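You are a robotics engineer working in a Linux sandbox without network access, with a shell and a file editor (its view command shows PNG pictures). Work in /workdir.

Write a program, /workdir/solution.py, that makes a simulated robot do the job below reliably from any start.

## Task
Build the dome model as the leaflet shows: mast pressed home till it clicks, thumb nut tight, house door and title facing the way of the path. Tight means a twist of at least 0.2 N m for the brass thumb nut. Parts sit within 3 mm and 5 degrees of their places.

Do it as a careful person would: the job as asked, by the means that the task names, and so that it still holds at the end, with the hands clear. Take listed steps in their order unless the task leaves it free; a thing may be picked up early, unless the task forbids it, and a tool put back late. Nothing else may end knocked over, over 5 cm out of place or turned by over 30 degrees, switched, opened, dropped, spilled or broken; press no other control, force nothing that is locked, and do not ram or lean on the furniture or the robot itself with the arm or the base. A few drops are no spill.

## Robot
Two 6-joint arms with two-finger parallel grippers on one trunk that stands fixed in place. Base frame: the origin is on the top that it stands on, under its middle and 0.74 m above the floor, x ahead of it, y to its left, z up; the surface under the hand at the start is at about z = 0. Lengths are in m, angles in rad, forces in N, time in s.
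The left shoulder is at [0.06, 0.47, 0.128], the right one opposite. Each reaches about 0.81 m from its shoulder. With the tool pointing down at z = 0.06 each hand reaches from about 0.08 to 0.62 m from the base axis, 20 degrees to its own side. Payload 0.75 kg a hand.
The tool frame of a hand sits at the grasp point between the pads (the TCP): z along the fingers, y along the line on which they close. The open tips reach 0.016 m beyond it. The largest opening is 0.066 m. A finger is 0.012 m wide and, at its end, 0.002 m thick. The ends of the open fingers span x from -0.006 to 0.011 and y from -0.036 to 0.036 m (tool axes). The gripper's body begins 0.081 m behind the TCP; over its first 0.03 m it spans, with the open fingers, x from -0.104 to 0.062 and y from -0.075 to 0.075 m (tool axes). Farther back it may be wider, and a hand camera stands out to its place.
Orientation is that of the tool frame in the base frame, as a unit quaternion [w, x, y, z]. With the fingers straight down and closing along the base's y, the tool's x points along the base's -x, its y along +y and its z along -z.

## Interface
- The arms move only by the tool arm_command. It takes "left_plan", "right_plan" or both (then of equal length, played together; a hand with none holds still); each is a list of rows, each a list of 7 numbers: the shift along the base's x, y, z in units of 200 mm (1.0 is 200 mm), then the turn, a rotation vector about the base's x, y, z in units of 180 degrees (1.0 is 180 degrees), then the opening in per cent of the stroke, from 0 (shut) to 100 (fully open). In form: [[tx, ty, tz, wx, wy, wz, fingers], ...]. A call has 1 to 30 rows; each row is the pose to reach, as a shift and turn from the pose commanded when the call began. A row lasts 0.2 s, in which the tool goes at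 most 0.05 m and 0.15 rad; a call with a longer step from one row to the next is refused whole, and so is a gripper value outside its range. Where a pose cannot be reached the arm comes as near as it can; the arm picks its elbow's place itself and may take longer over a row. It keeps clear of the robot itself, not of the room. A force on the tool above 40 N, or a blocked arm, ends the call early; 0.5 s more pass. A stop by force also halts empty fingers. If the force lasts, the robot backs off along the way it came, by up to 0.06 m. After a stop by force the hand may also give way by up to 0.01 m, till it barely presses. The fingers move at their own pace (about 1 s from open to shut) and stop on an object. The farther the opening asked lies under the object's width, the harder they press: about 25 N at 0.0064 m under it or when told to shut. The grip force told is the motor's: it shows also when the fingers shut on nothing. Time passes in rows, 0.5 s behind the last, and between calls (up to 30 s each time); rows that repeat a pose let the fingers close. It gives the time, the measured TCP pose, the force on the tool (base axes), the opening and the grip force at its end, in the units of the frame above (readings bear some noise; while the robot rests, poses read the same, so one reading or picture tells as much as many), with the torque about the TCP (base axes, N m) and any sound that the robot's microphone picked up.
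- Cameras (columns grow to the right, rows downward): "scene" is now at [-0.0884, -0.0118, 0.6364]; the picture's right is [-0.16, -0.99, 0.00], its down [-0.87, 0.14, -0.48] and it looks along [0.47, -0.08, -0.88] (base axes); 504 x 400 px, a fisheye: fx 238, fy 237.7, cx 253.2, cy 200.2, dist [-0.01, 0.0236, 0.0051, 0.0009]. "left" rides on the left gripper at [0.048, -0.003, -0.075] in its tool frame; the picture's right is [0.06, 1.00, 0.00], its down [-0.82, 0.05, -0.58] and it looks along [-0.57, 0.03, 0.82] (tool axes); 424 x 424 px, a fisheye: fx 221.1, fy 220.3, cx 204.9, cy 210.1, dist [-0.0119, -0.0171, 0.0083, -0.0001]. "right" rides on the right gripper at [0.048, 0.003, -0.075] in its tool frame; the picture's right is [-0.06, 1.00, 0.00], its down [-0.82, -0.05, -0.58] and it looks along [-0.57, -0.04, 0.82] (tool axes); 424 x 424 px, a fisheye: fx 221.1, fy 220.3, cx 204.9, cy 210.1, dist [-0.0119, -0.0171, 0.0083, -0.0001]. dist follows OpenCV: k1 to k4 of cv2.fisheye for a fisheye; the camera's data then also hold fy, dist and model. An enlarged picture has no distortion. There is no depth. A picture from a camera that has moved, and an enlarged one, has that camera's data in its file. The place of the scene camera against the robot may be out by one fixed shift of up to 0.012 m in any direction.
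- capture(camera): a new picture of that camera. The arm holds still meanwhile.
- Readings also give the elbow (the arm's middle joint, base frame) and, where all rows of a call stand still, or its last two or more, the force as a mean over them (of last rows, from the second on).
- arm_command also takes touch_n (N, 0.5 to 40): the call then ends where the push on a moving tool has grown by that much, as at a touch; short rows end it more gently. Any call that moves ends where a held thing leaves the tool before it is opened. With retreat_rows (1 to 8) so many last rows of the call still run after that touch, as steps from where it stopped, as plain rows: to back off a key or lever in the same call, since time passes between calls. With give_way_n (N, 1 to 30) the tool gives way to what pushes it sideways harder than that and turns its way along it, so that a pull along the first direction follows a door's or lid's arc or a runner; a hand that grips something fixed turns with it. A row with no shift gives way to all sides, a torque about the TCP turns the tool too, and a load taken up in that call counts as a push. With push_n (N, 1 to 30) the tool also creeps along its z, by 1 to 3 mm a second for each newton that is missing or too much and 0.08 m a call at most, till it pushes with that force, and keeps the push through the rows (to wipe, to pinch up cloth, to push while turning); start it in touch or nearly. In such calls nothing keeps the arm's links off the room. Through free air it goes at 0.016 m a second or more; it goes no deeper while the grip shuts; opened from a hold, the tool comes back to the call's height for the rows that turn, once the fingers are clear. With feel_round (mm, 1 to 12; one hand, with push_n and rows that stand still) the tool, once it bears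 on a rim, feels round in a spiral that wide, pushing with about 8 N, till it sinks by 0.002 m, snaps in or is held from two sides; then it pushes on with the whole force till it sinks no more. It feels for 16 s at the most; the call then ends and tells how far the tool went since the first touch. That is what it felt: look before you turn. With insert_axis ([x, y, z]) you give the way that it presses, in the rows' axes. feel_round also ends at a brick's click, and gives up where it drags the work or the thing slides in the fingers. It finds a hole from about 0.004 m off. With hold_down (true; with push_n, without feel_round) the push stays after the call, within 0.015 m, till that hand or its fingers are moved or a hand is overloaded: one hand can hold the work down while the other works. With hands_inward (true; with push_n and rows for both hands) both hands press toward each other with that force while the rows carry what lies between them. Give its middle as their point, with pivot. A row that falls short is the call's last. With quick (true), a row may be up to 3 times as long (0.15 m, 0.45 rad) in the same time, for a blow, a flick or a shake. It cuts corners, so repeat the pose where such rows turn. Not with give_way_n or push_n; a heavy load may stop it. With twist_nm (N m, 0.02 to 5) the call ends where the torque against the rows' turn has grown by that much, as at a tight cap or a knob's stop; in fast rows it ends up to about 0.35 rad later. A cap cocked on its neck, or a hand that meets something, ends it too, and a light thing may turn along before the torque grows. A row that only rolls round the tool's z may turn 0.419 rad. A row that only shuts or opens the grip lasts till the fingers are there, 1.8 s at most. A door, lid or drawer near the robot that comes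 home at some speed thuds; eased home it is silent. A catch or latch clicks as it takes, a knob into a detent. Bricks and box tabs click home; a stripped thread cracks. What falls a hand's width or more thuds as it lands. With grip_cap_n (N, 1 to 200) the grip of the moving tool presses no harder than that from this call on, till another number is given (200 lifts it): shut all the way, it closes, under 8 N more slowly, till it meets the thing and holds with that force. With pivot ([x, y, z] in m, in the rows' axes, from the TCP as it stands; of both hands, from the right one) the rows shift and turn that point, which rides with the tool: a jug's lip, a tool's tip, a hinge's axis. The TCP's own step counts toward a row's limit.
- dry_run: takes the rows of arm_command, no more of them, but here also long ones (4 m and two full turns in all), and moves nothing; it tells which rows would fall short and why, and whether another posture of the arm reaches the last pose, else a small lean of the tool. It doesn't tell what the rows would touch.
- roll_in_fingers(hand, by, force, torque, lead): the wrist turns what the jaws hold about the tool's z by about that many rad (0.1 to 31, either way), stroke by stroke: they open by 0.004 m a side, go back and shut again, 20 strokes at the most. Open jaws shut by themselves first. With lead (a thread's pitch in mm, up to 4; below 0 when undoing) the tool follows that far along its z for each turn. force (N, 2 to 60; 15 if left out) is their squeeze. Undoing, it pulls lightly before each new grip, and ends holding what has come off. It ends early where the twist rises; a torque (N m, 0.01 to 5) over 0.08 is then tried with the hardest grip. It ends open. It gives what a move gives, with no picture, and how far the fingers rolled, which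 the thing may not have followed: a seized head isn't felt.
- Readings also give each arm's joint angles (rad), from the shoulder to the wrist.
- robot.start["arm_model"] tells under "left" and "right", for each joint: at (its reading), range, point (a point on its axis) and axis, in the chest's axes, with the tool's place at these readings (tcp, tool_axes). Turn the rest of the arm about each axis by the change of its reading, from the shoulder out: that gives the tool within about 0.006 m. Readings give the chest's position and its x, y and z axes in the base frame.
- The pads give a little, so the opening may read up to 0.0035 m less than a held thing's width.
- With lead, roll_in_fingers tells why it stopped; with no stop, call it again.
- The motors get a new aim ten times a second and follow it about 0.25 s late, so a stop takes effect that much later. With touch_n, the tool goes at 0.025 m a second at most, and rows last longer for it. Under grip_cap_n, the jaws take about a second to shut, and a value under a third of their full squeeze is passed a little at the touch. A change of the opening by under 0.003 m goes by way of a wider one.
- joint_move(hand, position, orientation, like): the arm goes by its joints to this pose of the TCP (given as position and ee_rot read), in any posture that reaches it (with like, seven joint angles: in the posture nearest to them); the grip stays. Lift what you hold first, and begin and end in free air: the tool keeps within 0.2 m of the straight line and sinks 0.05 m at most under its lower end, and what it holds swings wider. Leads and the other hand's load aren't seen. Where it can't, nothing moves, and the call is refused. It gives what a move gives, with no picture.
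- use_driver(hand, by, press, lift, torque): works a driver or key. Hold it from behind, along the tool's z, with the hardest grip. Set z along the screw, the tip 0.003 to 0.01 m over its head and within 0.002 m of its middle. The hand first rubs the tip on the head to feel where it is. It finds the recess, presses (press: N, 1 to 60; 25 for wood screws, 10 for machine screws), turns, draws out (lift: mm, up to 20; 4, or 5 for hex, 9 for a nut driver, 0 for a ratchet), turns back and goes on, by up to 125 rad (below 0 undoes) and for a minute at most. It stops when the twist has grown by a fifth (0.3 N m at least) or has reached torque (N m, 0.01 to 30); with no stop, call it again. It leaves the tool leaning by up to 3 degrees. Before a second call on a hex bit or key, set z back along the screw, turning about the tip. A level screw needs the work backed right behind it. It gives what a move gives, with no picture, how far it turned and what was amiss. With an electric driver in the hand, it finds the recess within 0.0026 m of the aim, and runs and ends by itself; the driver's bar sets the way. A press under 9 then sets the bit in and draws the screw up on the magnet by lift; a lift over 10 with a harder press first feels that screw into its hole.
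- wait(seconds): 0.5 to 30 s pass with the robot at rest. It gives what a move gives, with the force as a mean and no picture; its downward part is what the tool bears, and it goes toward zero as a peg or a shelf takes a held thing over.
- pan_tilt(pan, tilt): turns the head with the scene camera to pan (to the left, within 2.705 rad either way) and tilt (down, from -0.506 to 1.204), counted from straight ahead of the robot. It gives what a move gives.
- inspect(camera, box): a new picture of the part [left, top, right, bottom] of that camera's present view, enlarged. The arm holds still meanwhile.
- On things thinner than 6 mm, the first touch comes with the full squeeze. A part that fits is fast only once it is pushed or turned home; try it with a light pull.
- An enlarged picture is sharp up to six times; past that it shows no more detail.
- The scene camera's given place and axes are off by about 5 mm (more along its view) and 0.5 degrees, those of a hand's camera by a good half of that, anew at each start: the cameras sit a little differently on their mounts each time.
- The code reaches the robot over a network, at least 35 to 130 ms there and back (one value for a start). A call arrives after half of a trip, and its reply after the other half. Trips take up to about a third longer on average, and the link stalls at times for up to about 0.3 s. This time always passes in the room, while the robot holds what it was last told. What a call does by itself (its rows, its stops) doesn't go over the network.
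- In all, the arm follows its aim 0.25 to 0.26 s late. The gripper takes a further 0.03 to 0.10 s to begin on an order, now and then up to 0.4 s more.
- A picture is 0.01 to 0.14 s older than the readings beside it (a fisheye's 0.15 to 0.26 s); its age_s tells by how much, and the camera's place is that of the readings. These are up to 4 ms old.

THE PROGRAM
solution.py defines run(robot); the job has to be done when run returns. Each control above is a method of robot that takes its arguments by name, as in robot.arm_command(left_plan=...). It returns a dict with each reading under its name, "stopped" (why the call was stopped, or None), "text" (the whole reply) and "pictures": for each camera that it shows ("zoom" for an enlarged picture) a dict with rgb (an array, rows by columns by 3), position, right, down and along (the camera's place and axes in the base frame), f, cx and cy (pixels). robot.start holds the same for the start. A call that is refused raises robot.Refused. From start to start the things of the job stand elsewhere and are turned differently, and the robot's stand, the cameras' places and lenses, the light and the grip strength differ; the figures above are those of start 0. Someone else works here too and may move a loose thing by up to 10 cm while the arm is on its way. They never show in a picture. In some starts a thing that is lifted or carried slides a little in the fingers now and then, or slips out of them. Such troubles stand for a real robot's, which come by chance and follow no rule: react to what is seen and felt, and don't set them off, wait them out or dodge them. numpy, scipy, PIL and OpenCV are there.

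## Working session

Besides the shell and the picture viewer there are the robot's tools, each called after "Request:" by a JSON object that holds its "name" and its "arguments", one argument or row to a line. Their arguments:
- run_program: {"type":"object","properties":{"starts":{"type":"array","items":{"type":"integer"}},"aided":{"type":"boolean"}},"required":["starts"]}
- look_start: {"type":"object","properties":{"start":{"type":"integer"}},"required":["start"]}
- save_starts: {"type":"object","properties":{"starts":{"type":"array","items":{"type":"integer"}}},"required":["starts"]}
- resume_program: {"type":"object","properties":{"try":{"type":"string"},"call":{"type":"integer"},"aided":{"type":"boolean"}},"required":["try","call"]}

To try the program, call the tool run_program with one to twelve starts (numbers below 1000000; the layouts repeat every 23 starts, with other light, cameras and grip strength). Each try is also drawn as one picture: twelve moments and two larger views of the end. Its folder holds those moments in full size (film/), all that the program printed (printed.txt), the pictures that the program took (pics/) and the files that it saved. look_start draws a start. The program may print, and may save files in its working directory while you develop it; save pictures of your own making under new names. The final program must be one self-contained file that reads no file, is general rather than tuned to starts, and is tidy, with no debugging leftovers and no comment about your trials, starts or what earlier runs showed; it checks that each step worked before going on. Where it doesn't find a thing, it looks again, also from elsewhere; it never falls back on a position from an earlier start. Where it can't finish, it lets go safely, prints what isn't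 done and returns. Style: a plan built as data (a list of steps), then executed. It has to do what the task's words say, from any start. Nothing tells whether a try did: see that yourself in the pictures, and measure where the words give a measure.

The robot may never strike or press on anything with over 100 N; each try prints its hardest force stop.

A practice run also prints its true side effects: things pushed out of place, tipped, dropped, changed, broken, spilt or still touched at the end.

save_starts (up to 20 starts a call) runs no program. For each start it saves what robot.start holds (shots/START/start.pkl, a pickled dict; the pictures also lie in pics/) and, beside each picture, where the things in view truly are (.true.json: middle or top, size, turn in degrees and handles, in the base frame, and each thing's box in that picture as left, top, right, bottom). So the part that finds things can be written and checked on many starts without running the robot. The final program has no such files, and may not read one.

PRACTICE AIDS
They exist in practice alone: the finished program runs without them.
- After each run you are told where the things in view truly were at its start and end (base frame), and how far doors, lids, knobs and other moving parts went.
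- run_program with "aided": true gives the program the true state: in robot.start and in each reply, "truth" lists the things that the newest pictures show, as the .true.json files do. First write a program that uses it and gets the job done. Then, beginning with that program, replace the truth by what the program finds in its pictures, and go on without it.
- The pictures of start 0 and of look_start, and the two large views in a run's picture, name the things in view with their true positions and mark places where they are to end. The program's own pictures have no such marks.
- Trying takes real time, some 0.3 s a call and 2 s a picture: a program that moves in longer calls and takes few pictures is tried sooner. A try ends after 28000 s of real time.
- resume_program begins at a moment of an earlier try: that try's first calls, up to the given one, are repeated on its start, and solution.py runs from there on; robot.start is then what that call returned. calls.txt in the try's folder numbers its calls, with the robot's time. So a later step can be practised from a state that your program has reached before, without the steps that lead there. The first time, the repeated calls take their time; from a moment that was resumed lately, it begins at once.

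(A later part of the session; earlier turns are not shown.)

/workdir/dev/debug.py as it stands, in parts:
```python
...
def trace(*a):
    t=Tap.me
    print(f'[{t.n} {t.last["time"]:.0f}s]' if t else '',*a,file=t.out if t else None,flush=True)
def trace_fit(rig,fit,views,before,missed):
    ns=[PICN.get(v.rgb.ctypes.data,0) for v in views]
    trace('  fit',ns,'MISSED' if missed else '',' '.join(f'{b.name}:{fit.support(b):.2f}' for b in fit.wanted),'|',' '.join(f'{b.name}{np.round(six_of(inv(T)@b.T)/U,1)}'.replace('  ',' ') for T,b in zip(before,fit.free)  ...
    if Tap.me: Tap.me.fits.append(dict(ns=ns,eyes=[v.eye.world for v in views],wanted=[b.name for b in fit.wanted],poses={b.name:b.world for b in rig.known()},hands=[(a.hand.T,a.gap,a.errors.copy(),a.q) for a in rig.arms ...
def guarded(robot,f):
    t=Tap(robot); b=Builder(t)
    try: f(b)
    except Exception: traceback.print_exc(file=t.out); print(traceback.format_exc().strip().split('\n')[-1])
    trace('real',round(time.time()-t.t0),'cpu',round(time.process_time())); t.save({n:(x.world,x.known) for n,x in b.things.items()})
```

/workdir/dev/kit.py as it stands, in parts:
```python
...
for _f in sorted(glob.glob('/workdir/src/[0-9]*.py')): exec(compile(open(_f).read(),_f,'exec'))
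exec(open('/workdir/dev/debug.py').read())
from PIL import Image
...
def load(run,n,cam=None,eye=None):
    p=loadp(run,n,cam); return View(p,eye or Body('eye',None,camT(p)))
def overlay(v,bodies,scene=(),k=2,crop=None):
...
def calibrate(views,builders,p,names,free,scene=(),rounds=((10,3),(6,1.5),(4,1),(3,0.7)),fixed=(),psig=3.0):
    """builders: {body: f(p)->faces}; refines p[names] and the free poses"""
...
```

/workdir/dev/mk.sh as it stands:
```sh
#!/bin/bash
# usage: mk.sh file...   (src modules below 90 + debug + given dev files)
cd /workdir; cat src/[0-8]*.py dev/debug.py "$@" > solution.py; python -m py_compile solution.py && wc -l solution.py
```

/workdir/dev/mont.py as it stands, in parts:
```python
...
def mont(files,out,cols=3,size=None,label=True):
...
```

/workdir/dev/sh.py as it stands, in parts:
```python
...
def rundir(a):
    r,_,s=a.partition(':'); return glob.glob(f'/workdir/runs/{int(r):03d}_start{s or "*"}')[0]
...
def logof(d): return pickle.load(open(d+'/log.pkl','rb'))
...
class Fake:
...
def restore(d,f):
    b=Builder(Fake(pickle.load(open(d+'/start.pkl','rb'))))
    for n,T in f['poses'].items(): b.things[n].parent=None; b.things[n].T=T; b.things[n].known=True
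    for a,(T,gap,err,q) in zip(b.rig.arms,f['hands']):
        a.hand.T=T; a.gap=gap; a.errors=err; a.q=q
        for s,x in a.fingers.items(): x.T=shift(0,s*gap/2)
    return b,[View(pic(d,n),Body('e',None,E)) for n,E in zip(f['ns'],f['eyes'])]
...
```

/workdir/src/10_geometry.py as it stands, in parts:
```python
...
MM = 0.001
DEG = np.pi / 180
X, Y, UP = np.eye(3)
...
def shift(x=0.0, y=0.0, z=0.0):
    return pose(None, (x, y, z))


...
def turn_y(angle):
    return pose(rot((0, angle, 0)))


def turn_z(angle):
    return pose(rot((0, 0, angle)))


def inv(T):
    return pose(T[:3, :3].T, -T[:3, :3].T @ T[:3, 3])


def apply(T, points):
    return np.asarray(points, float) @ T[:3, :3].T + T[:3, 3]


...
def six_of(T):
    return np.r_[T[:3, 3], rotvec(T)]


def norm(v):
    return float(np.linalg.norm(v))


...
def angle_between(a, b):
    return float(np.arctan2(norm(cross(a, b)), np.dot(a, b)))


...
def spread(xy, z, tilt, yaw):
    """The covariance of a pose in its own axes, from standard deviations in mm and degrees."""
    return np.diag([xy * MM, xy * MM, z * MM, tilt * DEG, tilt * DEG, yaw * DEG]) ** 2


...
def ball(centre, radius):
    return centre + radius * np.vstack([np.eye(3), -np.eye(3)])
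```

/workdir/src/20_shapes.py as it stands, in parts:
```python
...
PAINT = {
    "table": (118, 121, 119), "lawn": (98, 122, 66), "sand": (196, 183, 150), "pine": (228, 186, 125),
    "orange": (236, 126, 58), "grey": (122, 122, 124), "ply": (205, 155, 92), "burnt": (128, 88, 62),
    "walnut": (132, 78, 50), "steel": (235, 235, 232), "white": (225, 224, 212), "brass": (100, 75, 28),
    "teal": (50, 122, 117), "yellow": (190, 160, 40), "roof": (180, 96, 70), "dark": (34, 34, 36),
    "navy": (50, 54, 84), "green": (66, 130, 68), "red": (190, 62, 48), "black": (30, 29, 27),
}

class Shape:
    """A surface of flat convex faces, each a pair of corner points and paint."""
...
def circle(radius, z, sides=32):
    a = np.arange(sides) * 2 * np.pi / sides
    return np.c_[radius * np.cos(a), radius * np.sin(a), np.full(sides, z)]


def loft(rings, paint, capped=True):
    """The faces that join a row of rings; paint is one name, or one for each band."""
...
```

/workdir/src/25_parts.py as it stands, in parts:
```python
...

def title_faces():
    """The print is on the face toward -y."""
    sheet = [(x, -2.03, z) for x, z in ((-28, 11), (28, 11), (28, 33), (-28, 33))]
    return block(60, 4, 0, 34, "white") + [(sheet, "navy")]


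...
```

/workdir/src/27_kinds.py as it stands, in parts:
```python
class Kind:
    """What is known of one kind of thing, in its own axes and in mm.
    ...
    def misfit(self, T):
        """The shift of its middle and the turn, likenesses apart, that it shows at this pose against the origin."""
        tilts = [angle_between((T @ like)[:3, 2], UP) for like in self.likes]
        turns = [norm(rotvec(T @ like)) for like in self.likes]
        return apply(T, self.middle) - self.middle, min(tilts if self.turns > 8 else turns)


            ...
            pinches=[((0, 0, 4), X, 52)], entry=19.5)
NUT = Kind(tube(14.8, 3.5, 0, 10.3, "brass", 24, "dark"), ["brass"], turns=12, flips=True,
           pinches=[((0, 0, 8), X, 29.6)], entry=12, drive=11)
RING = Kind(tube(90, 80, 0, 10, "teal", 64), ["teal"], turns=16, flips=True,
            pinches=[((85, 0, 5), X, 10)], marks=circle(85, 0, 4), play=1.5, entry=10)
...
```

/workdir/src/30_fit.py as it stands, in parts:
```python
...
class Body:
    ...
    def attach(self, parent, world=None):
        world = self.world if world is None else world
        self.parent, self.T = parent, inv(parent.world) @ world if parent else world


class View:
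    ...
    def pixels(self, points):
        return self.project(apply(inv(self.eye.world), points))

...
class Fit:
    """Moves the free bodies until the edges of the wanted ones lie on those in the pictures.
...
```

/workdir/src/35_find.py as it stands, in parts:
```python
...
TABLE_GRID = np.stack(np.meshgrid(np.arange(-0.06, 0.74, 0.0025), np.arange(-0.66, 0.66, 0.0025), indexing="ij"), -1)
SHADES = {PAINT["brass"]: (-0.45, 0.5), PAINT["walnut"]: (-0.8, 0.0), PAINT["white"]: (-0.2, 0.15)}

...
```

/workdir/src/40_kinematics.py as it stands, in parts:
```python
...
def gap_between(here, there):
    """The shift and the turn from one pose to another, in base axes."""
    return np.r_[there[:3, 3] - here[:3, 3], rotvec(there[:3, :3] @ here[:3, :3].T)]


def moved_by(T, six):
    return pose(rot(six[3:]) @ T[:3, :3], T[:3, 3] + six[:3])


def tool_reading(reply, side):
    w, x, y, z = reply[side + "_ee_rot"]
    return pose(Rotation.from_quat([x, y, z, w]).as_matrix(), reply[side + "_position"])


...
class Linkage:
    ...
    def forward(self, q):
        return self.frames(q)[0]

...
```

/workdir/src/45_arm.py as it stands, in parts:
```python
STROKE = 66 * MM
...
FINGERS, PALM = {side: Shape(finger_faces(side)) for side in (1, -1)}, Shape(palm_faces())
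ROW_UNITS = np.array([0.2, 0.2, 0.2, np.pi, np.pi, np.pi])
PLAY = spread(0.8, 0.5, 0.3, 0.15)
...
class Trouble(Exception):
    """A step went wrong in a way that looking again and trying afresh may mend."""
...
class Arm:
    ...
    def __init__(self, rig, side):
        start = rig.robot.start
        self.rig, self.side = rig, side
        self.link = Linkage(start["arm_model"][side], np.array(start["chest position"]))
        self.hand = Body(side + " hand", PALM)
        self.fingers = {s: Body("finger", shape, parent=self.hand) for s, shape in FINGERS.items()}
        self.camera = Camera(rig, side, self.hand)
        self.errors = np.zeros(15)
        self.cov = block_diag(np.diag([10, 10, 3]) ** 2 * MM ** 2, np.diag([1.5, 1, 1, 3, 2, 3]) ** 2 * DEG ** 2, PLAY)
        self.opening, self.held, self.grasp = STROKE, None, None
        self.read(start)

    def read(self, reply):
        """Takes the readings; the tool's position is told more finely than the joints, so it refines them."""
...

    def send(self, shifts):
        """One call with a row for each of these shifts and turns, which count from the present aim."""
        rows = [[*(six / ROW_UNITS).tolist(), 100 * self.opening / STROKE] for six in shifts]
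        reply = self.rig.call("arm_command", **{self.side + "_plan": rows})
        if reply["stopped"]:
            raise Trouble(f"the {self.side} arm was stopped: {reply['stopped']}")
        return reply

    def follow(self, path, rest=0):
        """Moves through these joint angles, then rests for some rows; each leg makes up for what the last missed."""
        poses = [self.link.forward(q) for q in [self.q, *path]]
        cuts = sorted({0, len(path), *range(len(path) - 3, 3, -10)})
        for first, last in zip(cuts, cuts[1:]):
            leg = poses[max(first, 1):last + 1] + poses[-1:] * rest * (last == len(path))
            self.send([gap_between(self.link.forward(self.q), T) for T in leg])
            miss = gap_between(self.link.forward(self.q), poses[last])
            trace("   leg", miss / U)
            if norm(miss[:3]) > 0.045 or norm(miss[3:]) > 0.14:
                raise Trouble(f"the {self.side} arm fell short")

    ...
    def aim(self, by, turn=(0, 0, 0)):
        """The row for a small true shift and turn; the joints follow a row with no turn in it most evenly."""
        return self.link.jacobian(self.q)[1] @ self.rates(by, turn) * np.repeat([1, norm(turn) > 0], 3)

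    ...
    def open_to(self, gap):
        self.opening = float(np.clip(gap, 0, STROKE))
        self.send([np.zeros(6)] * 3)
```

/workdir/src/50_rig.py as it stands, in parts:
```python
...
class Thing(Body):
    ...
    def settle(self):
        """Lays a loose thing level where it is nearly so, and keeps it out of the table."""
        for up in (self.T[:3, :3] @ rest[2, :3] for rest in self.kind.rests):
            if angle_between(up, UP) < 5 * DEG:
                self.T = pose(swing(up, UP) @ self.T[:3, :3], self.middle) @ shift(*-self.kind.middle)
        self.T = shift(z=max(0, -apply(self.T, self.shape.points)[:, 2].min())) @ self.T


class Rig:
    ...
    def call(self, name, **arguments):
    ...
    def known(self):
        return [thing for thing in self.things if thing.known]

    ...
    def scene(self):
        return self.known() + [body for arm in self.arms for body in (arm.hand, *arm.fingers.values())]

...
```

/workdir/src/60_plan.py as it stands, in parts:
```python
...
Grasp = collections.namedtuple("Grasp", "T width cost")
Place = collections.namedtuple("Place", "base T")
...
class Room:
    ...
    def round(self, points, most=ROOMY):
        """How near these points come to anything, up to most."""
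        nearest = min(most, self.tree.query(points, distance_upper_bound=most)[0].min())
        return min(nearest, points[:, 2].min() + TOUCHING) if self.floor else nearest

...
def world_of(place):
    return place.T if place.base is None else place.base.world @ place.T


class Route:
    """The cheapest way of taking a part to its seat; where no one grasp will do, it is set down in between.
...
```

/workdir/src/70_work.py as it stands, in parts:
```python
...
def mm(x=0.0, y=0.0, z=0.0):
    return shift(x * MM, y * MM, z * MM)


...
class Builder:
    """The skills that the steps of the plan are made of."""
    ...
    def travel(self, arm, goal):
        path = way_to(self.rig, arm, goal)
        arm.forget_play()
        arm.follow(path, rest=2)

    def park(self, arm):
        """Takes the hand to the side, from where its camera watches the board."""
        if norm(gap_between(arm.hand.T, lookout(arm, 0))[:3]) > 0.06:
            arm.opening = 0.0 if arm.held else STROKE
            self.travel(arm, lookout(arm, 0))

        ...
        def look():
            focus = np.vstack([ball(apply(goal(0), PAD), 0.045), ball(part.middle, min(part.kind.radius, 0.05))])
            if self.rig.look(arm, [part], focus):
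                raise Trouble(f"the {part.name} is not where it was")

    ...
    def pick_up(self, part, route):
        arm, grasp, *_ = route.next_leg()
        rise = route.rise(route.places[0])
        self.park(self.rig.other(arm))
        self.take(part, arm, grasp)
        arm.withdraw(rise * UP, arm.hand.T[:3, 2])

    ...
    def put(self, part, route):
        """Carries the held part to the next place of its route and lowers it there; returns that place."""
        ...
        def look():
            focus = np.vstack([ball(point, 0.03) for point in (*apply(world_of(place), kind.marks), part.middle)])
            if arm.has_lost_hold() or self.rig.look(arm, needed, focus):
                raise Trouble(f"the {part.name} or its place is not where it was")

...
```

View /workdir/v/a.png

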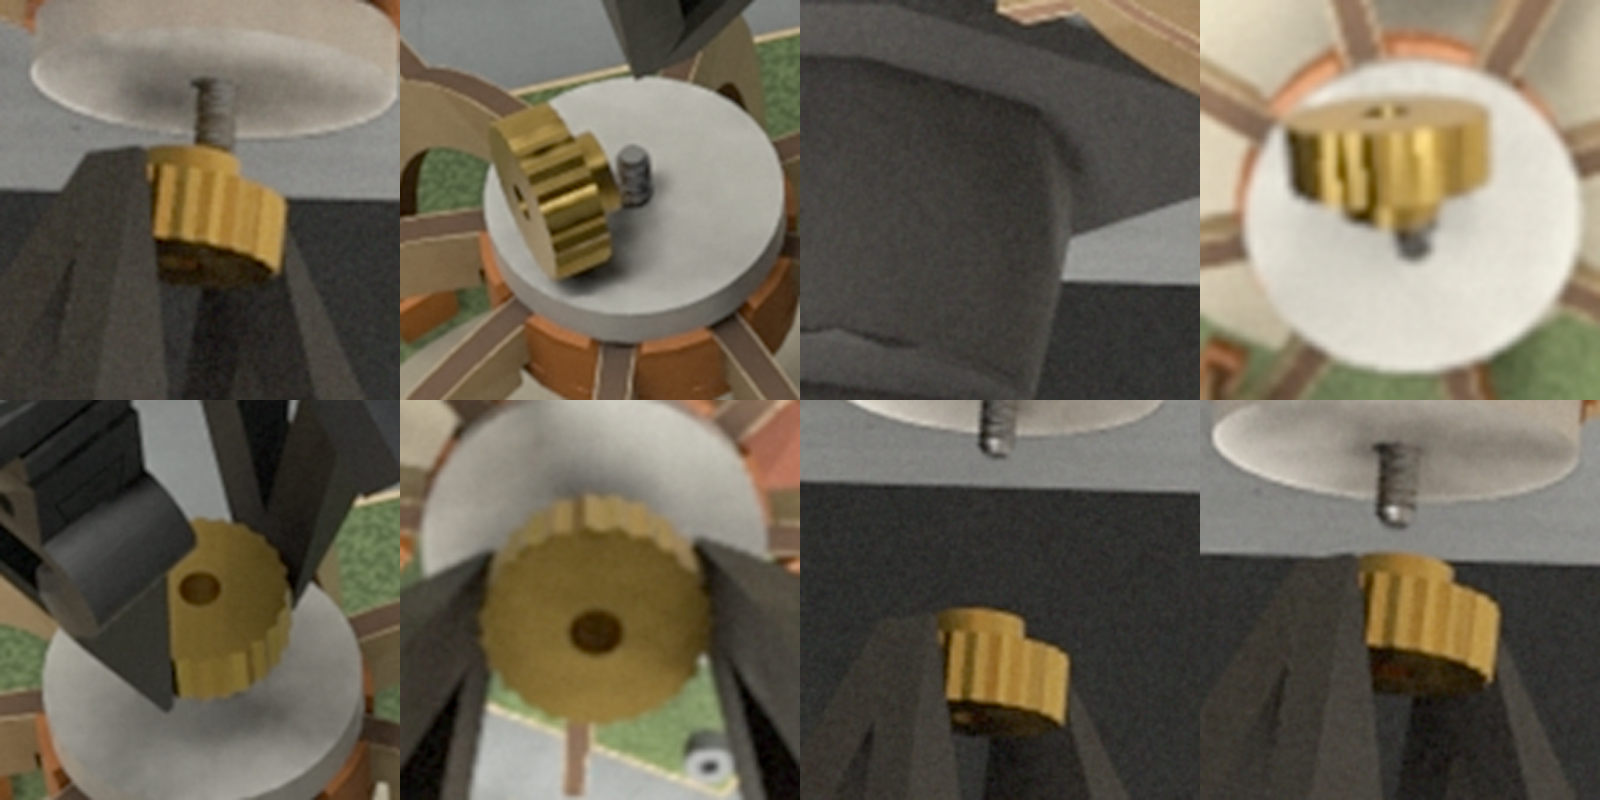

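```bash
cd /workdir/dev && cat > c_nut.py <<'E'
from sh import *
PAINT['knurl']=(170,128,45)
def nutf(p): return loft([circle(r,z,24) for r,z in ((p['ri'],0),(p['rb'],0),(p['rb'],p['hb']),(p['r'],p['hb']),(p['r'],p['h']),(p['ri'],p['h']),(p['ri'],0))],['knurl','knurl','brass','knurl','brass','dark'],capped=False)
p=dict(ri=3,rb=7,hb=5,r=14,h=15)
d=rundir('20:0'); ims=[]
for n,init in ((721,'fall'),(707,0),(703,0),(686,0)):
    f=[f for f in logof(d)[1] if n in f['ns']][-1]; b,vs=restore(d,f); nut=b.things['nut']; nut.shape=Shape(nutf(p)); sc=[x for x in b.rig.scene() if x.shape is not PALM]
    if init:
        best=None; M=b.things['mast'].world
        for az in range(0,360,20):
            for tl in (70,85,100):
                nut.T=M@turn_z(az*DEG)@mm(5,0,153.5)@turn_y(tl*DEG); ft=Fit(vs,[nut],{nut:spread(4,4,8,1)},sc,(16,8,4),3)
                if best is None or ft.hit.sum()>best[0]: best=ft.hit.sum(),nut.T
        nut.T=best[1]
    else:
        nut.T=nut.T@mm(z=-4); Fit(vs,[nut],{nut:spread(3,3,5,1)},sc,(24,10,4),20)
    q=calibrate(vs,{nut:nutf},dict(p),list(p),{nut:spread(3,3,5,1)},sc)
    print(n,'tilt',angle_between(nut.T[:3,2],UP)/DEG,'z',nut.T[2,3]*1000, six_of(inv(b.rig.arms[1].hand.T)@nut.T)/U)
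    for v in vs:
        c=v.pixels(apply(nut.T,[0,0,.007])); r=int(.025/norm(nut.at-v.eye.at)*v.focal[0]); x,y=c.astype(int)
        ims.append(overlay(v,[nut],sc,4,(max(x-r,0),max(y-r,0),x+r,y+r)))
mont(ims,'/workdir/v/a.png',6,280)
E
python c_nut.py
```

```text
rms 0.56 inl 0.63 ri=0.88(0.45) rb=6.90(0.30) hb=5.04(0.27) r=13.80(0.08) h=14.93(0.24)
721 tilt 90.15944089450237 z 172.79245533239344 [   7.88   -2.77   68.13 -127.18    1.67 -125.19]
rms 0.52 inl 0.55 ri=3.26(0.17) rb=8.87(0.72) hb=4.26(0.39) r=13.87(0.14) h=14.44(0.40)
707 tilt 4.361515965073681 z 177.0149708932345 [  1.82  -0.24  17.82  46.84 173.11   2.04]
rms 0.5 inl 0.52 ri=3.36(0.21) rb=5.69(0.40) hb=5.02(0.40) r=13.54(0.11) h=16.70(0.36)
703 tilt 4.950691666637334 z 194.44293562303574 [  1.32   0.17  19.63  45.89 170.19  -0.51]
rms 0.4 inl 0.77 ri=3.13(0.26) rb=7.00(3.00) hb=5.51(1.55) r=14.36(0.13) h=14.95(1.51)
686 tilt 2.3778269170639463 z -5.137758786417451 [  -0.56    0.89   60.83  -45.92 -173.13    2.51]
```

View /workdir/v/a.png

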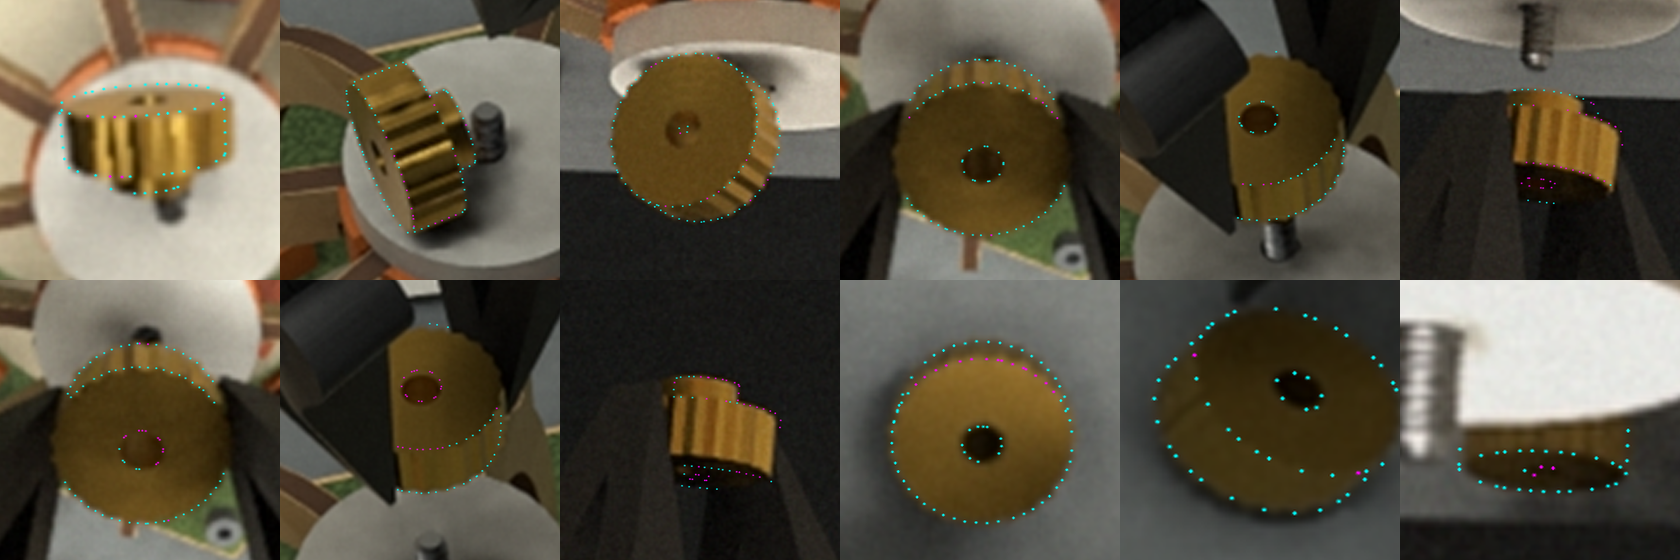

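```bash
cd /workdir/dev && python - <<'E'
from sh import *
for run in ('20:11','20:0'):
  L=logof(rundir(run))[0]
  for i,(n,name,k,r) in enumerate(L):
    if name=='roll_in_fingers':
        if L[i-4][1]=='arm_command' and L[i-1][1]!='roll_in_fingers': x=L[i-4][3]; print('before',x['time'],x['right_position'],x['right_wrist_force'],x['right_moment'],x['right_joint angles'],x['right_finger_gap'])
        print(n,r['time'],r['right_position'],r['right_wrist_force'],r['right_moment'],r['right_joint angles'],r['right_finger_gap'],{a:b for a,b in r.items() if not a.startswith(('left','right','chest','head','text','truth','time'))})
print(r['text'] if 0 else [x for x in L if x[1]=='roll_in_fingers'][0][3]['text'])
E
python sh.py 20:11 500 f936 934 935 936
```

```text
before 1034.4 [0.3213, -0.0773, 0.1852] [4.1, 5.8, 7.5] [-0.05, 0.12, 0.02] [1.016, 0.398, 0.0, 1.162, -0.077, 1.58, 0.002] 0.0257
937 1106.3 [0.3255, -0.076, 0.1839] [2.7, 5.9, 1.5] [0.0, 0.06, -0.01] [1.004, 0.435, 0.0, 1.11, -0.061, 1.621, 3.06] 0.066 {'stopped': None, 'fingers rolled': 2.67, 'strokes': 5}
938 1176.6 [0.328, -0.0745, 0.1767] [3.4, 5.6, 0.6] [0.01, 0.01, 0.05] [0.998, 0.454, 0.0, 1.101, -0.056, 1.623, 3.056] 0.066 {'stopped': None, 'fingers rolled': 0.995, 'strokes': 3}
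939 1248.4 [0.3294, -0.0736, 0.1632] [1.6, 3.6, 1.2] [0.01, -0.08, -0.01] [0.991, 0.464, 0.0, 1.129, -0.044, 1.588, 3.063] 0.066 {'stopped': None, 'fingers rolled': 0.052, 'strokes': 3}
940 1309.7 [0.3269, -0.0717, 0.1604] [1.7, 3.3, -0.1] [-0.04, 0.0, 0.02] [0.998, 0.485, 0.0, 1.107, -0.044, 1.614, 2.899] 0.066 {'stopped': None, 'fingers rolled': 0.052, 'strokes': 3}
941 1362.1 [0.3267, -0.0713, 0.1606] [3.6, 7.5, 3.4] [-0.04, -0.14, 0.1] [0.995, 0.471, 0.0, 1.126, -0.035, 1.592, 3.054] 0.0541 {'stopped': 'the arm has no room for the strokes', 'fingers rolled': 0.052, 'strokes': 3}
before 786.7 [0.2852, -0.0187, 0.1886] [3.9, 8.3, 6.2] [-0.08, 0.05, 0.05] [1.152, 0.515, 0.0, 0.963, -0.11, 1.635, 0.553] 0.0259
717 824.8 [0.2839, -0.0204, 0.1832] [2.7, 4.8, 1.7] [-0.02, 0.06, 0.02] [1.154, 0.506, 0.0, 0.998, -0.11, 1.611, 2.452] 0.0124 {'stopped': 'the grip shut on nothing', 'fingers rolled': 3.456, 'strokes': 3}
time: 824.8
left_position: [0.3361, 0.4011, 0.2801]
left_ee_rot: [0.195, 0.685, 0.665, -0.226]
left_wrist_force: [-0.5, -0.5, 0.8]
left_mean force: [0.22, 0.02, -0.05]
left_moment: [0.01, 0.01, 0.0]
left_finger_gap: 0.0657
left_grip_force: 0.1
left_joint angles: [-0.154, -0.23, 0.0, 1.765, 0.593, 1.737, -1.693]
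left_elbow: [0.0501, 0.4679, 0.434]
right_position: [0.2839, -0.0204, 0.1832]
right_ee_rot: [0.051, 0.606, 0.793, 0.025]
right_wrist_force: [2.7, 4.8, 1.7]
right_mean force: [2.22, 4.71, 2.48]
right_moment: [-0.02, 0.06, 0.02]
right_finger_gap: 0.0124
right_grip_force: 14.2
right_joint angles: [1.154, 0.506, 0.0, 0.998, -0.11, 1.611, 2.452]
right_elbow: [0.1399, -0.2899, 0.362]
chest position: [-0.0001, 0.0002, 0.128]
chest axes: [[1.0, 0.0, 0.0], [0.0, 1.0, 0.0], [0.0, 0.0, 1.0]]
head pan, tilt: [-0.164, 1.072]
fingers rolled: 3.456
strokes: 3
stopped: the grip shut on nothing
```

View /workdir/v/a.png

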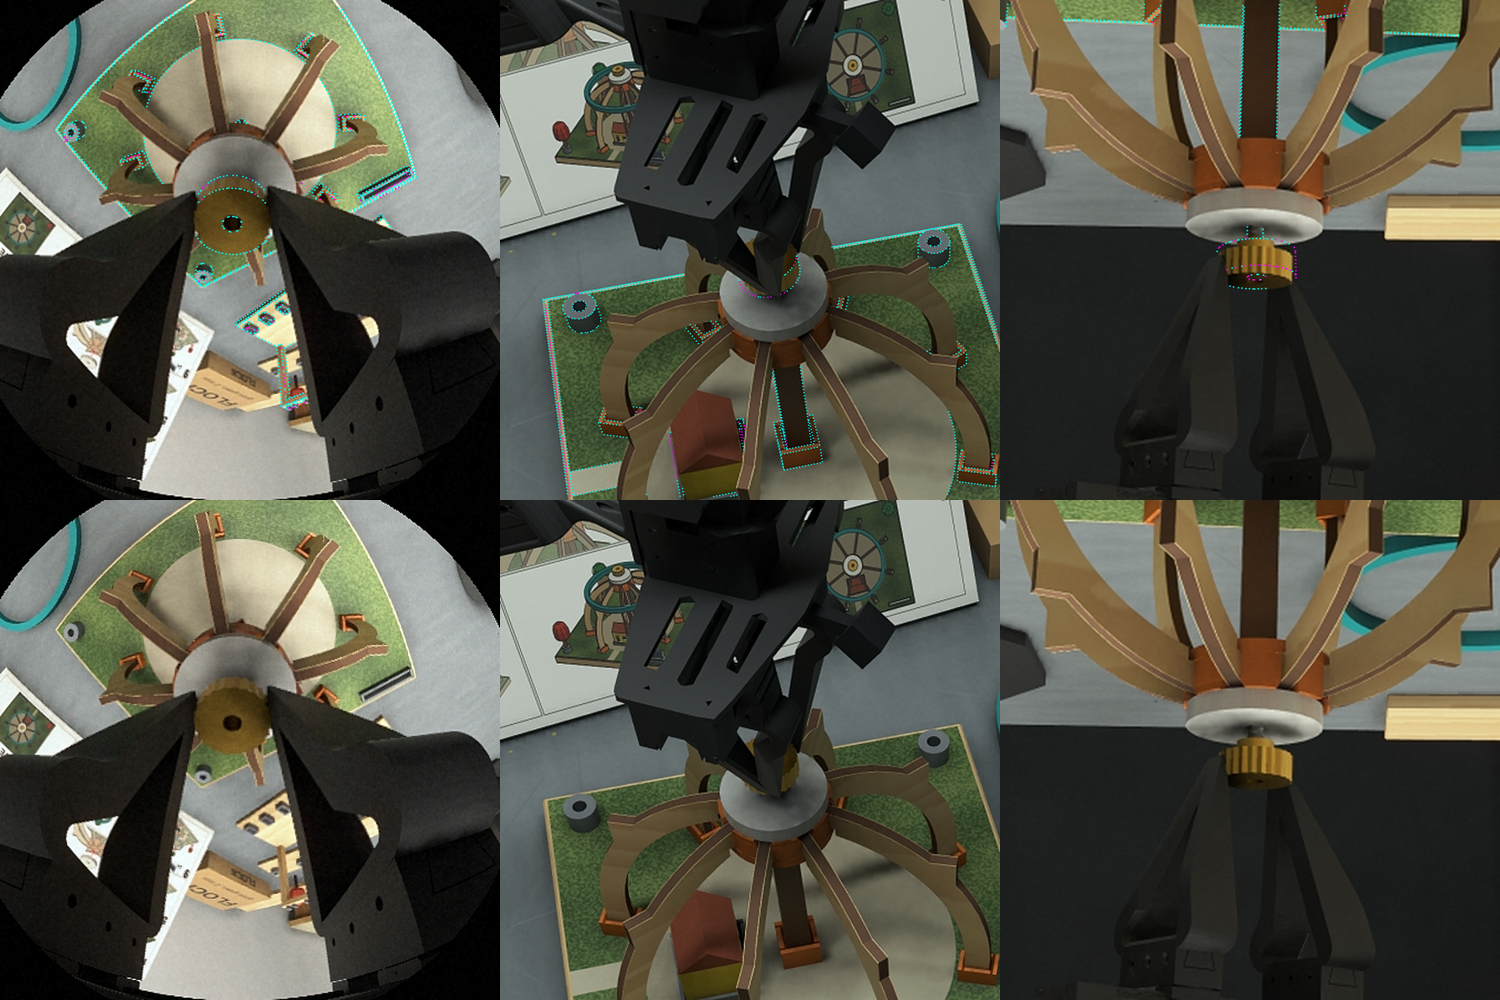

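```bash
cd /workdir && cat > dev/ed.py <<'E'
def sub(f,a,b,n=1):
    f='/workdir/'+f; s=open(f).read(); assert s.count(a)>=1,(f,a); open(f,'w').write(s.replace(a,b) if n==0 else s.replace(a,b,n))
def between(f,a,b,new):
    """replaces from a up to (not including) b"""
    f='/workdir/'+f; s=open(f).read(); i=s.index(a); j=s.index(b,i+len(a)) if b else len(s); open(f,'w').write(s[:i]+new+s[j:])
E
cd dev && python - <<'E'
from ed import *
sub('src/20_shapes.py','"black": (30, 29, 27),','"black": (30, 29, 27),\n    "knurl": (150, 112, 40),')
sub('src/25_parts.py','def title_faces():','''def nut_faces():
    """A knurled head on a narrow boss."""
    profile = ((3.1, 0), (7, 0), (7, 5), (14, 5), (14, 15), (3.1, 15), (3.1, 0))
    return loft([circle(r, z, 24) for r, z in profile], ["brass", "knurl", "brass", "knurl", "brass", "dark"], capped=False)


def title_faces():''')
between('src/27_kinds.py','NUT = Kind','RING = Kind','''NUT = Kind(nut_faces(), ["brass"], (UP, -UP, X), 12, pinches=[((0, 0, 9.5), X, 28)], entry=12, drive=8)
''')
sub('src/35_find.py','PAINT["walnut"]: (-0.8, 0.0)','PAINT["knurl"]: (-0.8, 0.3), PAINT["walnut"]: (-0.8, 0.0)')
sub('dev/debug.py',"poses={b.name:b.world for b in rig.known()},","poses={b.name:b.world for b in rig.known()},parents={b.name:(b.parent and b.parent.name,b.fast) for b in rig.things},scene_eye=rig.camera.eye.T,covs=[a.cov.copy() for a in rig.arms],grasps=[a.grasp and tuple(a.grasp) for a in rig.arms],")
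E
cat > res.py <<'E'
"""res.py RUN:START CALL -> dev/state.py : the builder's state after the fit whose last picture is CALL"""
from sh import *
import base64,zlib
d=rundir(sys.argv[1]); n=int(sys.argv[2]); L,F,X=logof(d)
f=[f for f in F if max(f['ns'])<=n][-1]; print('state of call',max(f['ns']))
st=pickle.load(open(d+'/start.pkl','rb'))
if 'state' in st: mounts=st['state']['mounts']; st=st['state']['start']
else:
    b=Builder(Fake(st)); mounts=[a.camera.eye.T for a in b.rig.arms]
    st={k:v for k,v in st.items() if k not in('truth','text')}; st['pictures']={c:{**p,'rgb':p['rgb']*0} for c,p in st['pictures'].items()}
P=f['poses']
if 'parents' not in f:
    near=lambda a,b,r:np.linalg.norm((P[a]-P[b])[:2,3])<r
    f['parents']={k:(('mast' if k in('hub','disc') else 'board') if k not in('board','ring','nut') and near(k,'board',.12) else 'holder' if k in('title','mast') else 'rack' if k[:3]=='rib' else None,k=='mast') for k in P}
    f['scene_eye']=f['eyes'][1]
S=dict(start=st,mounts=mounts,f={k:f.get(k) for k in('poses','parents','scene_eye','hands','covs','grasps')})
def plain(x):
    if isinstance(x,np.ndarray): return ('A',x.shape,str(x.dtype),x.tobytes())
    if isinstance(x,dict): return {k:plain(v) for k,v in x.items()}
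    if isinstance(x,(list,tuple)): return [plain(v) for v in x]
    return x.item() if isinstance(x,np.generic) else x
open('state.py','w').write(f'''
import base64,zlib
def unplain(x):
    if isinstance(x,tuple): return np.frombuffer(x[3],x[2]).reshape(x[1]).copy()
    if isinstance(x,dict): return {{k:unplain(v) for k,v in x.items()}}
    return [unplain(v) for v in x] if isinstance(x,list) else x
STATE=unplain(pickle.loads(zlib.decompress(base64.b64decode({base64.b64encode(zlib.compress(pickle.dumps(plain(S))))!r}))))
def resumed(robot,fn):
    class R:
        start={{**STATE['start'],'state':STATE}}; Refused=robot.Refused
        def __getattr__(s,k): return getattr(robot,k)
    def g(b):
        f=STATE['f']; rig=b.rig; b.surveyed=True; rig.camera.eye.T=f['scene_eye']
        for i,(a,m,h) in enumerate(zip(rig.arms,STATE['mounts'],f['hands'])):
            a.camera.eye.T=m; a.errors=h[2]; a.hand.T=h[0]
            a.cov=f['covs'][i] if f['covs'] else block_diag(a.cov[:9,:9]*0.01,PLAY)
        for k,T in f['poses'].items(): t=b.things[k]; t.parent,t.T,t.known=None,T,True
        for k,(p,fast) in f['parents'].items():
            if k not in f['poses']: continue
            t=b.things[k]; t.fast=fast
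            if p and p.endswith('hand'):
                i=p.startswith('right'); a=rig.arms[i]; t.attach(a.hand); a.held=t; a.opening=0.0; a.grasp=Grasp(*f['grasps'][i])
            elif p: t.attach(b.things[p])
        rig.call('wait',seconds=0.5)
        for a in rig.arms:
            if not a.held: a.opening=min(STROKE,a.gap)
        fn(b)
    guarded(R(),g)
''')
E
python tr.py 20:11 895 903 -v | cut -c1-150; sed -n '895,902p' ../runs/020_start11/calls.txt | cut -c1-120
```

```text
== 020_start11
900 fit [898, 899, 900] disc:0.92 mast:0.90 board:0.94 rack:0.88 | left hand[-0.1 -0.2 -0. -0. 0. -0. ] right hand[0.4 -0.2 0.3 0.1 0. 0. ] disc[0.1 0
900 check disc [0.5 0.5 -0.2 0.1]
900 plan nut 1.12 [(0, 'r', 38, 0), (1, 'r', 38, 0)]
901 leg [-2.4 -0.8 -5.5 -0.7 0.1 0.5]
902 leg [0.8 -0.6 -2.6 -0.1 -0. -0.2]

895 997.5 s arm_command
896 998.8 s arm_command
897 1002.0 s arm_command
898 1002.0 s capture
899 1002.1 s inspect
900 1002.1 s inspect
901 1005.3 s arm_command
902 1007.0 s arm_command
```

```bash
cd /workdir/dev && python - <<'E'
from ed import *
sub('src/45_arm.py','''        self.opening, self.held, self.grasp = STROKE, None, None
''','''        self.opening, self.held, self.grasp = STROKE, None, None
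        self.aimed = tool_reading(start, side)
''')
between('src/45_arm.py','    def send(','    def follow(','''    def send(self, shifts, **options):
        """One call with a row for each of these shifts and turns, which count from the present aim."""
        rows = [[*(six / ROW_UNITS).tolist(), 100 * self.opening / STROKE] for six in shifts]
        reply = self.rig.call("arm_command", **{self.side + "_plan": rows}, **options)
        self.aimed = moved_by(self.aimed, shifts[-1])
        if reply["stopped"]:
            raise Trouble(f"the {self.side} arm was stopped: {reply['stopped']}")
        return reply

    def anchor(self):
        """Sends the arm to where it is, so that its aim is known."""
        self.aimed = self.link.forward(self.q)
        x, y, z, w = Rotation.from_matrix(self.aimed[:3, :3]).as_quat().tolist()
        self.rig.call("joint_move", hand=self.side, position=self.aimed[:3, 3].tolist(), orientation=[w, x, y, z],
                      like=np.insert(self.q, 2, 0).tolist())

    def roll(self, angle, sink=0.0, stride=0.4):
        """Turns the last joint alone, while the hand sinks by so much."""
        calls = int(abs(angle) / min(3.0, 29 * stride)) + 1
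        for _ in range(calls):
            shares = np.linspace(0, 1 / calls, int(abs(angle) / calls / stride) + 2)[1:, None]
            reply = self.send(shares * np.r_[self.aim(-sink * UP)[:3], angle * self.aimed[:3, 2]])
        return reply

''')
E
python res.py 20:11 900
cat > e8.py <<'E'

def run(robot):
    def f(b):
        rig=b.rig; arm=rig.arms[1]; nut=b.things['nut']
        def st(tag):
            r=rig.robot.last; trace(tag,np.array2string(arm.q,precision=3),np.array(r['right_position'])*1000,r['right_wrist_force'],r['right_moment'],round(arm.gap*1000,1),'lag',gap_between(arm.link.forward(arm.q),arm.aimed)/U)
        b.park(arm); b.travel(arm,shift(.3,-.25,.22)@turn_y(np.pi)); st('free')
        arm.anchor(); st('anchored')
        for a in (1.5,-1.5,-1.5,-1.5,3): 
            try: arm.roll(a); st('rolled')
            except Trouble as t: trace(t); arm.roll(a,stride=0.14); st('slow')
        nut.settle(); seat=Place(b.things['mast'],mm(z=139.4))
        b.pick_up(nut,Route(rig,nut,seat)); b.put(nut,Route(rig,nut,seat)); st('put')
        def see():
            m=rig.look(arm,[nut,seat.base],ball(nut.middle,0.04)); off,turn=NUT.misfit(inv(world_of(seat))@nut.world)
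            trace('nut',m,off/MM,round(turn/DEG,1),'hand',(inv(world_of(seat))@arm.hand.T)[:3,3]/MM,round(angle_between(arm.hand.T[:3,2],-UP)/DEG,1))
        for k in range(4):
            while arm.q[5]<2.5:
                a=min(1.4,2.7-arm.q[5]); arm.roll(a,a/6.28*MM); st('turn')
            see()
            nut.attach(seat.base); arm.held=None; arm.open_to(.04); see()
            arm.roll(-2.7-arm.q[5]); st('back'); see(); arm.open_to(0); st('shut'); nut.attach(arm.hand); arm.held=nut
    resumed(robot,f)
E
./mk.sh dev/state.py dev/e8.py
```

```text
state of call 900
1902 solution.py
```

Request:
{"name": "resume_program", "arguments": {
  "try": "runs/020_start11",
  "call": 900,
  "aided": true
}}

```text
start 11: the program ran to its end; ended at 1116 s after 119 calls; force stops 0; side effects: site nut is still touched; picture: runs/021_start11/film.png
truly, at the start (base frame, m): site board middle [0.32, -0.076, 0.018], turned 176.0 degrees; plywood rib middle [0.245, 0.163, 0.074], turned -80.0 degrees; plywood rib middle [0.278, 0.169, 0.074], turned -80.0 degrees; plywood rib middle [0.312, 0.175, 0.074], turned -80.0 degrees; plywood rib middle [0.345, 0.181, 0.074], turned -80.0 degrees; plywood rib middle [0.379, 0.187, 0.074], turned -80.0 degrees; plywood rib middle [0.412, 0.193, 0.074], turned -80.0 degrees; plywood rib middle [0.445, 0.199, 0.074], turned -80.0 degrees; plywood rib middle [0.479, 0.205, 0.074], turned -80.0 degrees; green model tree middle [0.209, 0.342, 0.038], turned 44.0 degrees; green model tree middle [0.301, 0.421, 0.038], turned 85.0 degrees; red model tree middle [0.531, 0.398, 0.038], turned 46.0 degrees; title plate middle [0.297, 0.317, 0.026], turned -89.0 degrees; model house middle [0.299, -0.344, 0.023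], turned -92.0 degrees; crown hub middle [0.335, -0.533, 0.009], turned 45.0 degrees; clamp disc middle [0.258, -0.421, 0.004], turned -107.0 degrees
truly, at the end (base frame, m): site board middle [0.318, -0.078, 0.018], turned 176.0 degrees; plywood rib middle [0.338, -0.138, 0.085], turned -72.0 degrees; plywood rib middle [0.374, -0.106, 0.085], turned -27.0 degrees; plywood rib middle [0.29, -0.134, 0.085], turned -117.0 degrees; plywood rib middle [0.378, -0.058, 0.085], turned 18.0 degrees; plywood rib middle [0.258, -0.097, 0.085], turned -162.0 degrees; plywood rib middle [0.347, -0.022, 0.085], turned 63.0 degrees; plywood rib middle [0.262, -0.05, 0.085], turned 153.0 degrees; plywood rib middle [0.298, -0.018, 0.085], turned 108.0 degrees; green model tree middle [0.209, 0.342, 0.038], turned 44.0 degrees; green model tree middle [0.301, 0.421, 0.038], turned 85.0 degrees; red model tree middle [0.531, 0.398, 0.038], turned 46.0 degrees; title plate middle [0.297, 0.318, 0.026], turned -89.0 degrees; model house middle [0.321, -0.028, 0.043], turned 176.0 degrees; crown hub middle [0.318, -0.078, 0.142], turned 176.0 degrees; clamp disc middle [0.318, -0.078, 0.155], turned -51.0 degrees
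```

```bash
cd /workdir/dev; python tr.py 21 -v | grep -v " creep\| line\| leg\| fit" | cut -c1-200
```

```text
== 021_start11
6 free [0.757 -0.097 1.715 -0.072 1.544 0.709] [306.4 -256.7 218.9] [-2.5, -2.8, -1.7] [-0.01, 0.1, 0.08] 66.0 lag [15. -26.4 -5.3 4. 1.9 -58.4]
7 anchored [0.758 -0.094 1.716 -0.072 1.543 0.709] [306.6 -256.3 217.5] [-0.1, -0.7, 3.7] [0.02, 0.01, 0.01] 66.0 lag [-0.2 -0.4 1.4 0.1 -0.1 -0. ]
8 rolled [0.758 -0.09 1.717 -0.072 1.546 2.197] [306.3 -256.6 216.2] [0.1, -0.3, 0.8] [0.06, -0.06, 0.05] 66.0 lag [0.1 -0.1 2.7 0.4 -0.5 -0.7]
9 rolled [0.757 -0.09 1.718 -0.07 1.545 0.719] [306.2 -256.4 215.9] [-1.5, -0.3, 1.3] [0.03, -0.08, -0.03] 66.0 lag [0.2 -0.3 3. 0.3 -0.4 0.6]
10 rolled [0.757 -0.09 1.72 -0.073 1.546 -0.775] [306. -257.3 215.5] [0.1, 0.2, 0.9] [0.1, -0.03, -0.04] 66.0 lag [0.4 0.6 3.4 0.5 -0.4 0.9]
11 rolled [0.758 -0.091 1.72 -0.072 1.547 -2.278] [305.6 -257.5 215.4] [-0.1, -0.3, 1.0] [0.06, -0.07, -0.02] 66.0 lag [0.7 0.8 3.5 0.6 -0.5 0.7]
13 rolled [0.758 -0.089 1.721 -0.071 1.545 0.695] [305.8 -256.8 214.6] [-0.3, -0.1, 1.1] [-0.09, -0.02, 0.06] 66.0 lag [0.6 0.1 4.3 0.6 -0.7 -0.8]
13 plan nut 0.64 [(0, 'r', 39, 0), (1, 'r', 39, 0)]
32 shut nut 26.1 [-0.4 0.3 -0.7 -0. -0.8 0.5]
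33 plan nut 0.52 [(0, 'r', 76, 1), (1, 'r', 76, 1)]
53 lowered nut 5.8 [-0.2 -0.2 5.8 0.6]
53 put [1.011 0.403 1.164 -0.066 1.569 -0.007] [322.5 -75.7 182.6] [4.0, 6.2, 5.4] [-0.11, 0.09, 0.08] 26.1 lag [-3.4 0. 10.1 1.3 -0.6 -0.1]
54 turn [1.012 0.398 1.172 -0.068 1.561 1.382] [322.5 -76.2 182.3] [5.1, 7.2, 4.9] [-0.27, 0.08, 0.04] 26.1 lag [-3.4 0.5 10.2 1.2 -0.4 -0.8]
55 turn [1.012 0.398 1.173 -0.068 1.56 2.705] [322.4 -76.1 182.3] [4.0, 4.5, 4.9] [-0.1, -0.05, 0.07] 26.1 lag [-3.3 0.4 10. 1.1 -0.4 -0.5]
58 nut [] [-0.3 0. 5.2] 0.6 hand [-0.3 -0. 25.7] 1.5
62 nut [] [-0.4 0. 5.1] 0.4 hand [0.7 0. 22.4] 1.3
64 back [1.013 0.397 1.184 -0.064 1.56 -2.679] [320. -77.3 179.3] [1.2, 1.2, -0.7] [0.02, 0.03, -0.04] 40.3 lag [-0.9 1.6 12.9 1.4 -0.9 0.9]
67 nut [] [-0.2 -0.2 5.2] 0.5 hand [1.8 1.6 22.9] 0.6
68 shut [1.014 0.397 1.184 -0.065 1.561 -2.686] [319.9 -77.3 179.3] [-0.3, 0.6, 0.6] [0.07, -0.03, -0.08] 25.7 lag [-0.8 1.7 12.9 1.5 -0.9 0.5]
69 turn [1.017 0.397 1.184 -0.066 1.552 -1.306] [319.8 -75.2 179.3] [0.9, 1.0, -0.4] [0.06, -0.13, 0.09] 25.7 lag [-0.7 -0.5 12.7 1.2 -0.6 -0.9]
70 turn [1.012 0.398 1.183 -0.07 1.553 0.094] [322.4 -76.5 179.3] [0.6, -0.8, -0.6] [0.07, -0.15, 0.08] 25.7 lag [-3.3 0.8 12.5 1.3 -0.4 -0.6]
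71 turn [1.009 0.398 1.183 -0.075 1.564 1.497] [323.2 -79.6 179.2] [1.3, -2.0, 0.6] [-0.17, 0.0, 0.09] 25.7 lag [-4.1 3.9 12.4 2. -0.5 -0.2]
72 turn [1.011 0.398 1.183 -0.07 1.573 2.7 ] [320.8 -80.5 179.1] [-0.2, -1.2, 3.8] [-0.24, 0.04, 0.1] 25.7 lag [-1.7 4.8 12.3 2.3 -1. -0.3]
75 nut [] [-0.5 -0.7 4.4] 0.2 hand [-0.6 1.7 22.5] 0.8
79 nut [] [-0.4 -0.6 4.3] 0.5 hand [-0.8 -1.3 22.5] 0.9
81 back [1.013 0.397 1.185 -0.065 1.557 -2.69 ] [320.5 -76.9 179. ] [0.4, 0.6, -0.1] [0.04, -0.06, -0.02] 39.9 lag [-1.4 1.2 12.4 1.3 -0.8 0.6]
84 nut [] [-0.2 -0.1 4.3] 0.8 hand [-0.9 -2.3 22.7] 0.6
85 shut [1.012 0.396 1.185 -0.068 1.56 -2.695] [320.9 -78.1 179.1] [2.1, 1.4, 0.1] [0.01, 0.02, -0.05] 26.4 lag [-1.8 2.4 12.3 1.6 -0.7 0.4]
86 turn [1.012 0.397 1.185 -0.068 1.562 -1.306] [320.8 -78.3 179. ] [2.2, 0.4, 0.2] [-0.19, -0.02, 0.06] 26.4 lag [-1.7 2.6 12.2 1.7 -0.8 -0.2]
87 turn [1.013 0.397 1.186 -0.07 1.56 0.087] [321. -78.3 178.8] [-0.4, -2.0, 0.1] [-0.14, -0.17, 0.05] 26.4 lag [-1.9 2.6 12.1 1.8 -0.7 -0.7]
88 turn [1.012 0.397 1.185 -0.068 1.562 1.492] [320.7 -78.3 178.8] [0.2, -3.1, -0.2] [-0.01, -0.12, 0.08] 26.4 lag [-1.6 2.6 11.9 1.8 -0.8 -0.4]
89 turn [1.012 0.397 1.186 -0.068 1.56 2.698] [320.8 -78.3 178.6] [0.9, -0.1, -0.4] [-0.1, 0.05, 0.09] 26.4 lag [-1.7 2.6 12. 1.7 -0.8 -0.5]
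92 nut [] [-0. -0.6 3.4] 0.6 hand [-0.1 -1.2 22.3] 0.7
96 nut [] [-0.2 -0.9 3.6] 0.5 hand [0.5 -2.6 22.2] 0.6
98 back [1.014 0.396 1.187 -0.068 1.555 -2.686] [320.7 -77.2 178.8] [-0.5, -1.0, -1.9] [0.04, -0.05, -0.07] 40.3 lag [-1.6 1.5 11.7 1.4 -0.6 0.6]
101 nut [] [-0.2 -0.4 3.4] 0.7 hand [-0.8 -1.7 22.5] 0.8
102 shut [1.013 0.396 1.186 -0.068 1.559 -2.693] [320.7 -78. 178.8] [-0.9, -2.8, -0.2] [0.05, -0.05, 0.02] 26.4 lag [-1.6 2.3 11.7 1.6 -0.8 0.3]
103 turn [1.013 0.397 1.187 -0.07 1.559 -1.302] [320.8 -78.1 178.7] [0.3, -1.3, 0.1] [-0.09, 0.06, 0.07] 26.4 lag [-1.7 2.4 11.6 1.7 -0.7 -0.3]
104 turn [1.013 0.397 1.187 -0.07 1.558 0.091] [321. -77.9 178.6] [-0.9, -2.5, 0.1] [-0.05, -0.21, 0.05] 26.4 lag [-1.9 2.2 11.5 1.7 -0.7 -0.7]
105 turn [1.012 0.397 1.187 -0.068 1.558 1.489] [320.9 -78. 178.4] [2.3, 0.9, 4.3] [-0.25, 0.01, 0.07] 26.4 lag [-1.8 2.3 11.4 1.7 -0.8 -0.8]
106 turn [1.012 0.396 1.189 -0.068 1.557 2.709] [321.1 -78.2 178.3] [0.8, 0.9, 0.0] [-0.11, -0.17, 0.09] 26.4 lag [-2. 2.5 11.4 1.6 -0.7 -0.2]
109 nut [] [-0.2 -0.6 2.6] 0.4 hand [-0.3 -1.1 21.9] 0.8
113 nut [] [-0.4 -0.6 2.6] 0.6 hand [-0.3 -3.2 21.6] 1.0
115 back [1.013 0.396 1.19 -0.065 1.55 -2.681] [320.5 -76.7 178. ] [0.0, -1.5, -0.8] [0.05, -0.05, -0.03] 40.3 lag [-1.4 1. 11.7 1.2 -0.7 0.8]
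118 nut [] [-0.2 -0.2 2.6] 0.8 hand [-1. -2.4 21.7] 0.8
119 shut [1.012 0.396 1.19 -0.068 1.553 -2.688] [321.2 -77.8 178. ] [1.7, 1.0, 0.0] [-0.01, 0.02, -0.07] 25.7 lag [-2.1 2.1 11.7 1.4 -0.6 0.4]
119 real 152 cpu 11
```

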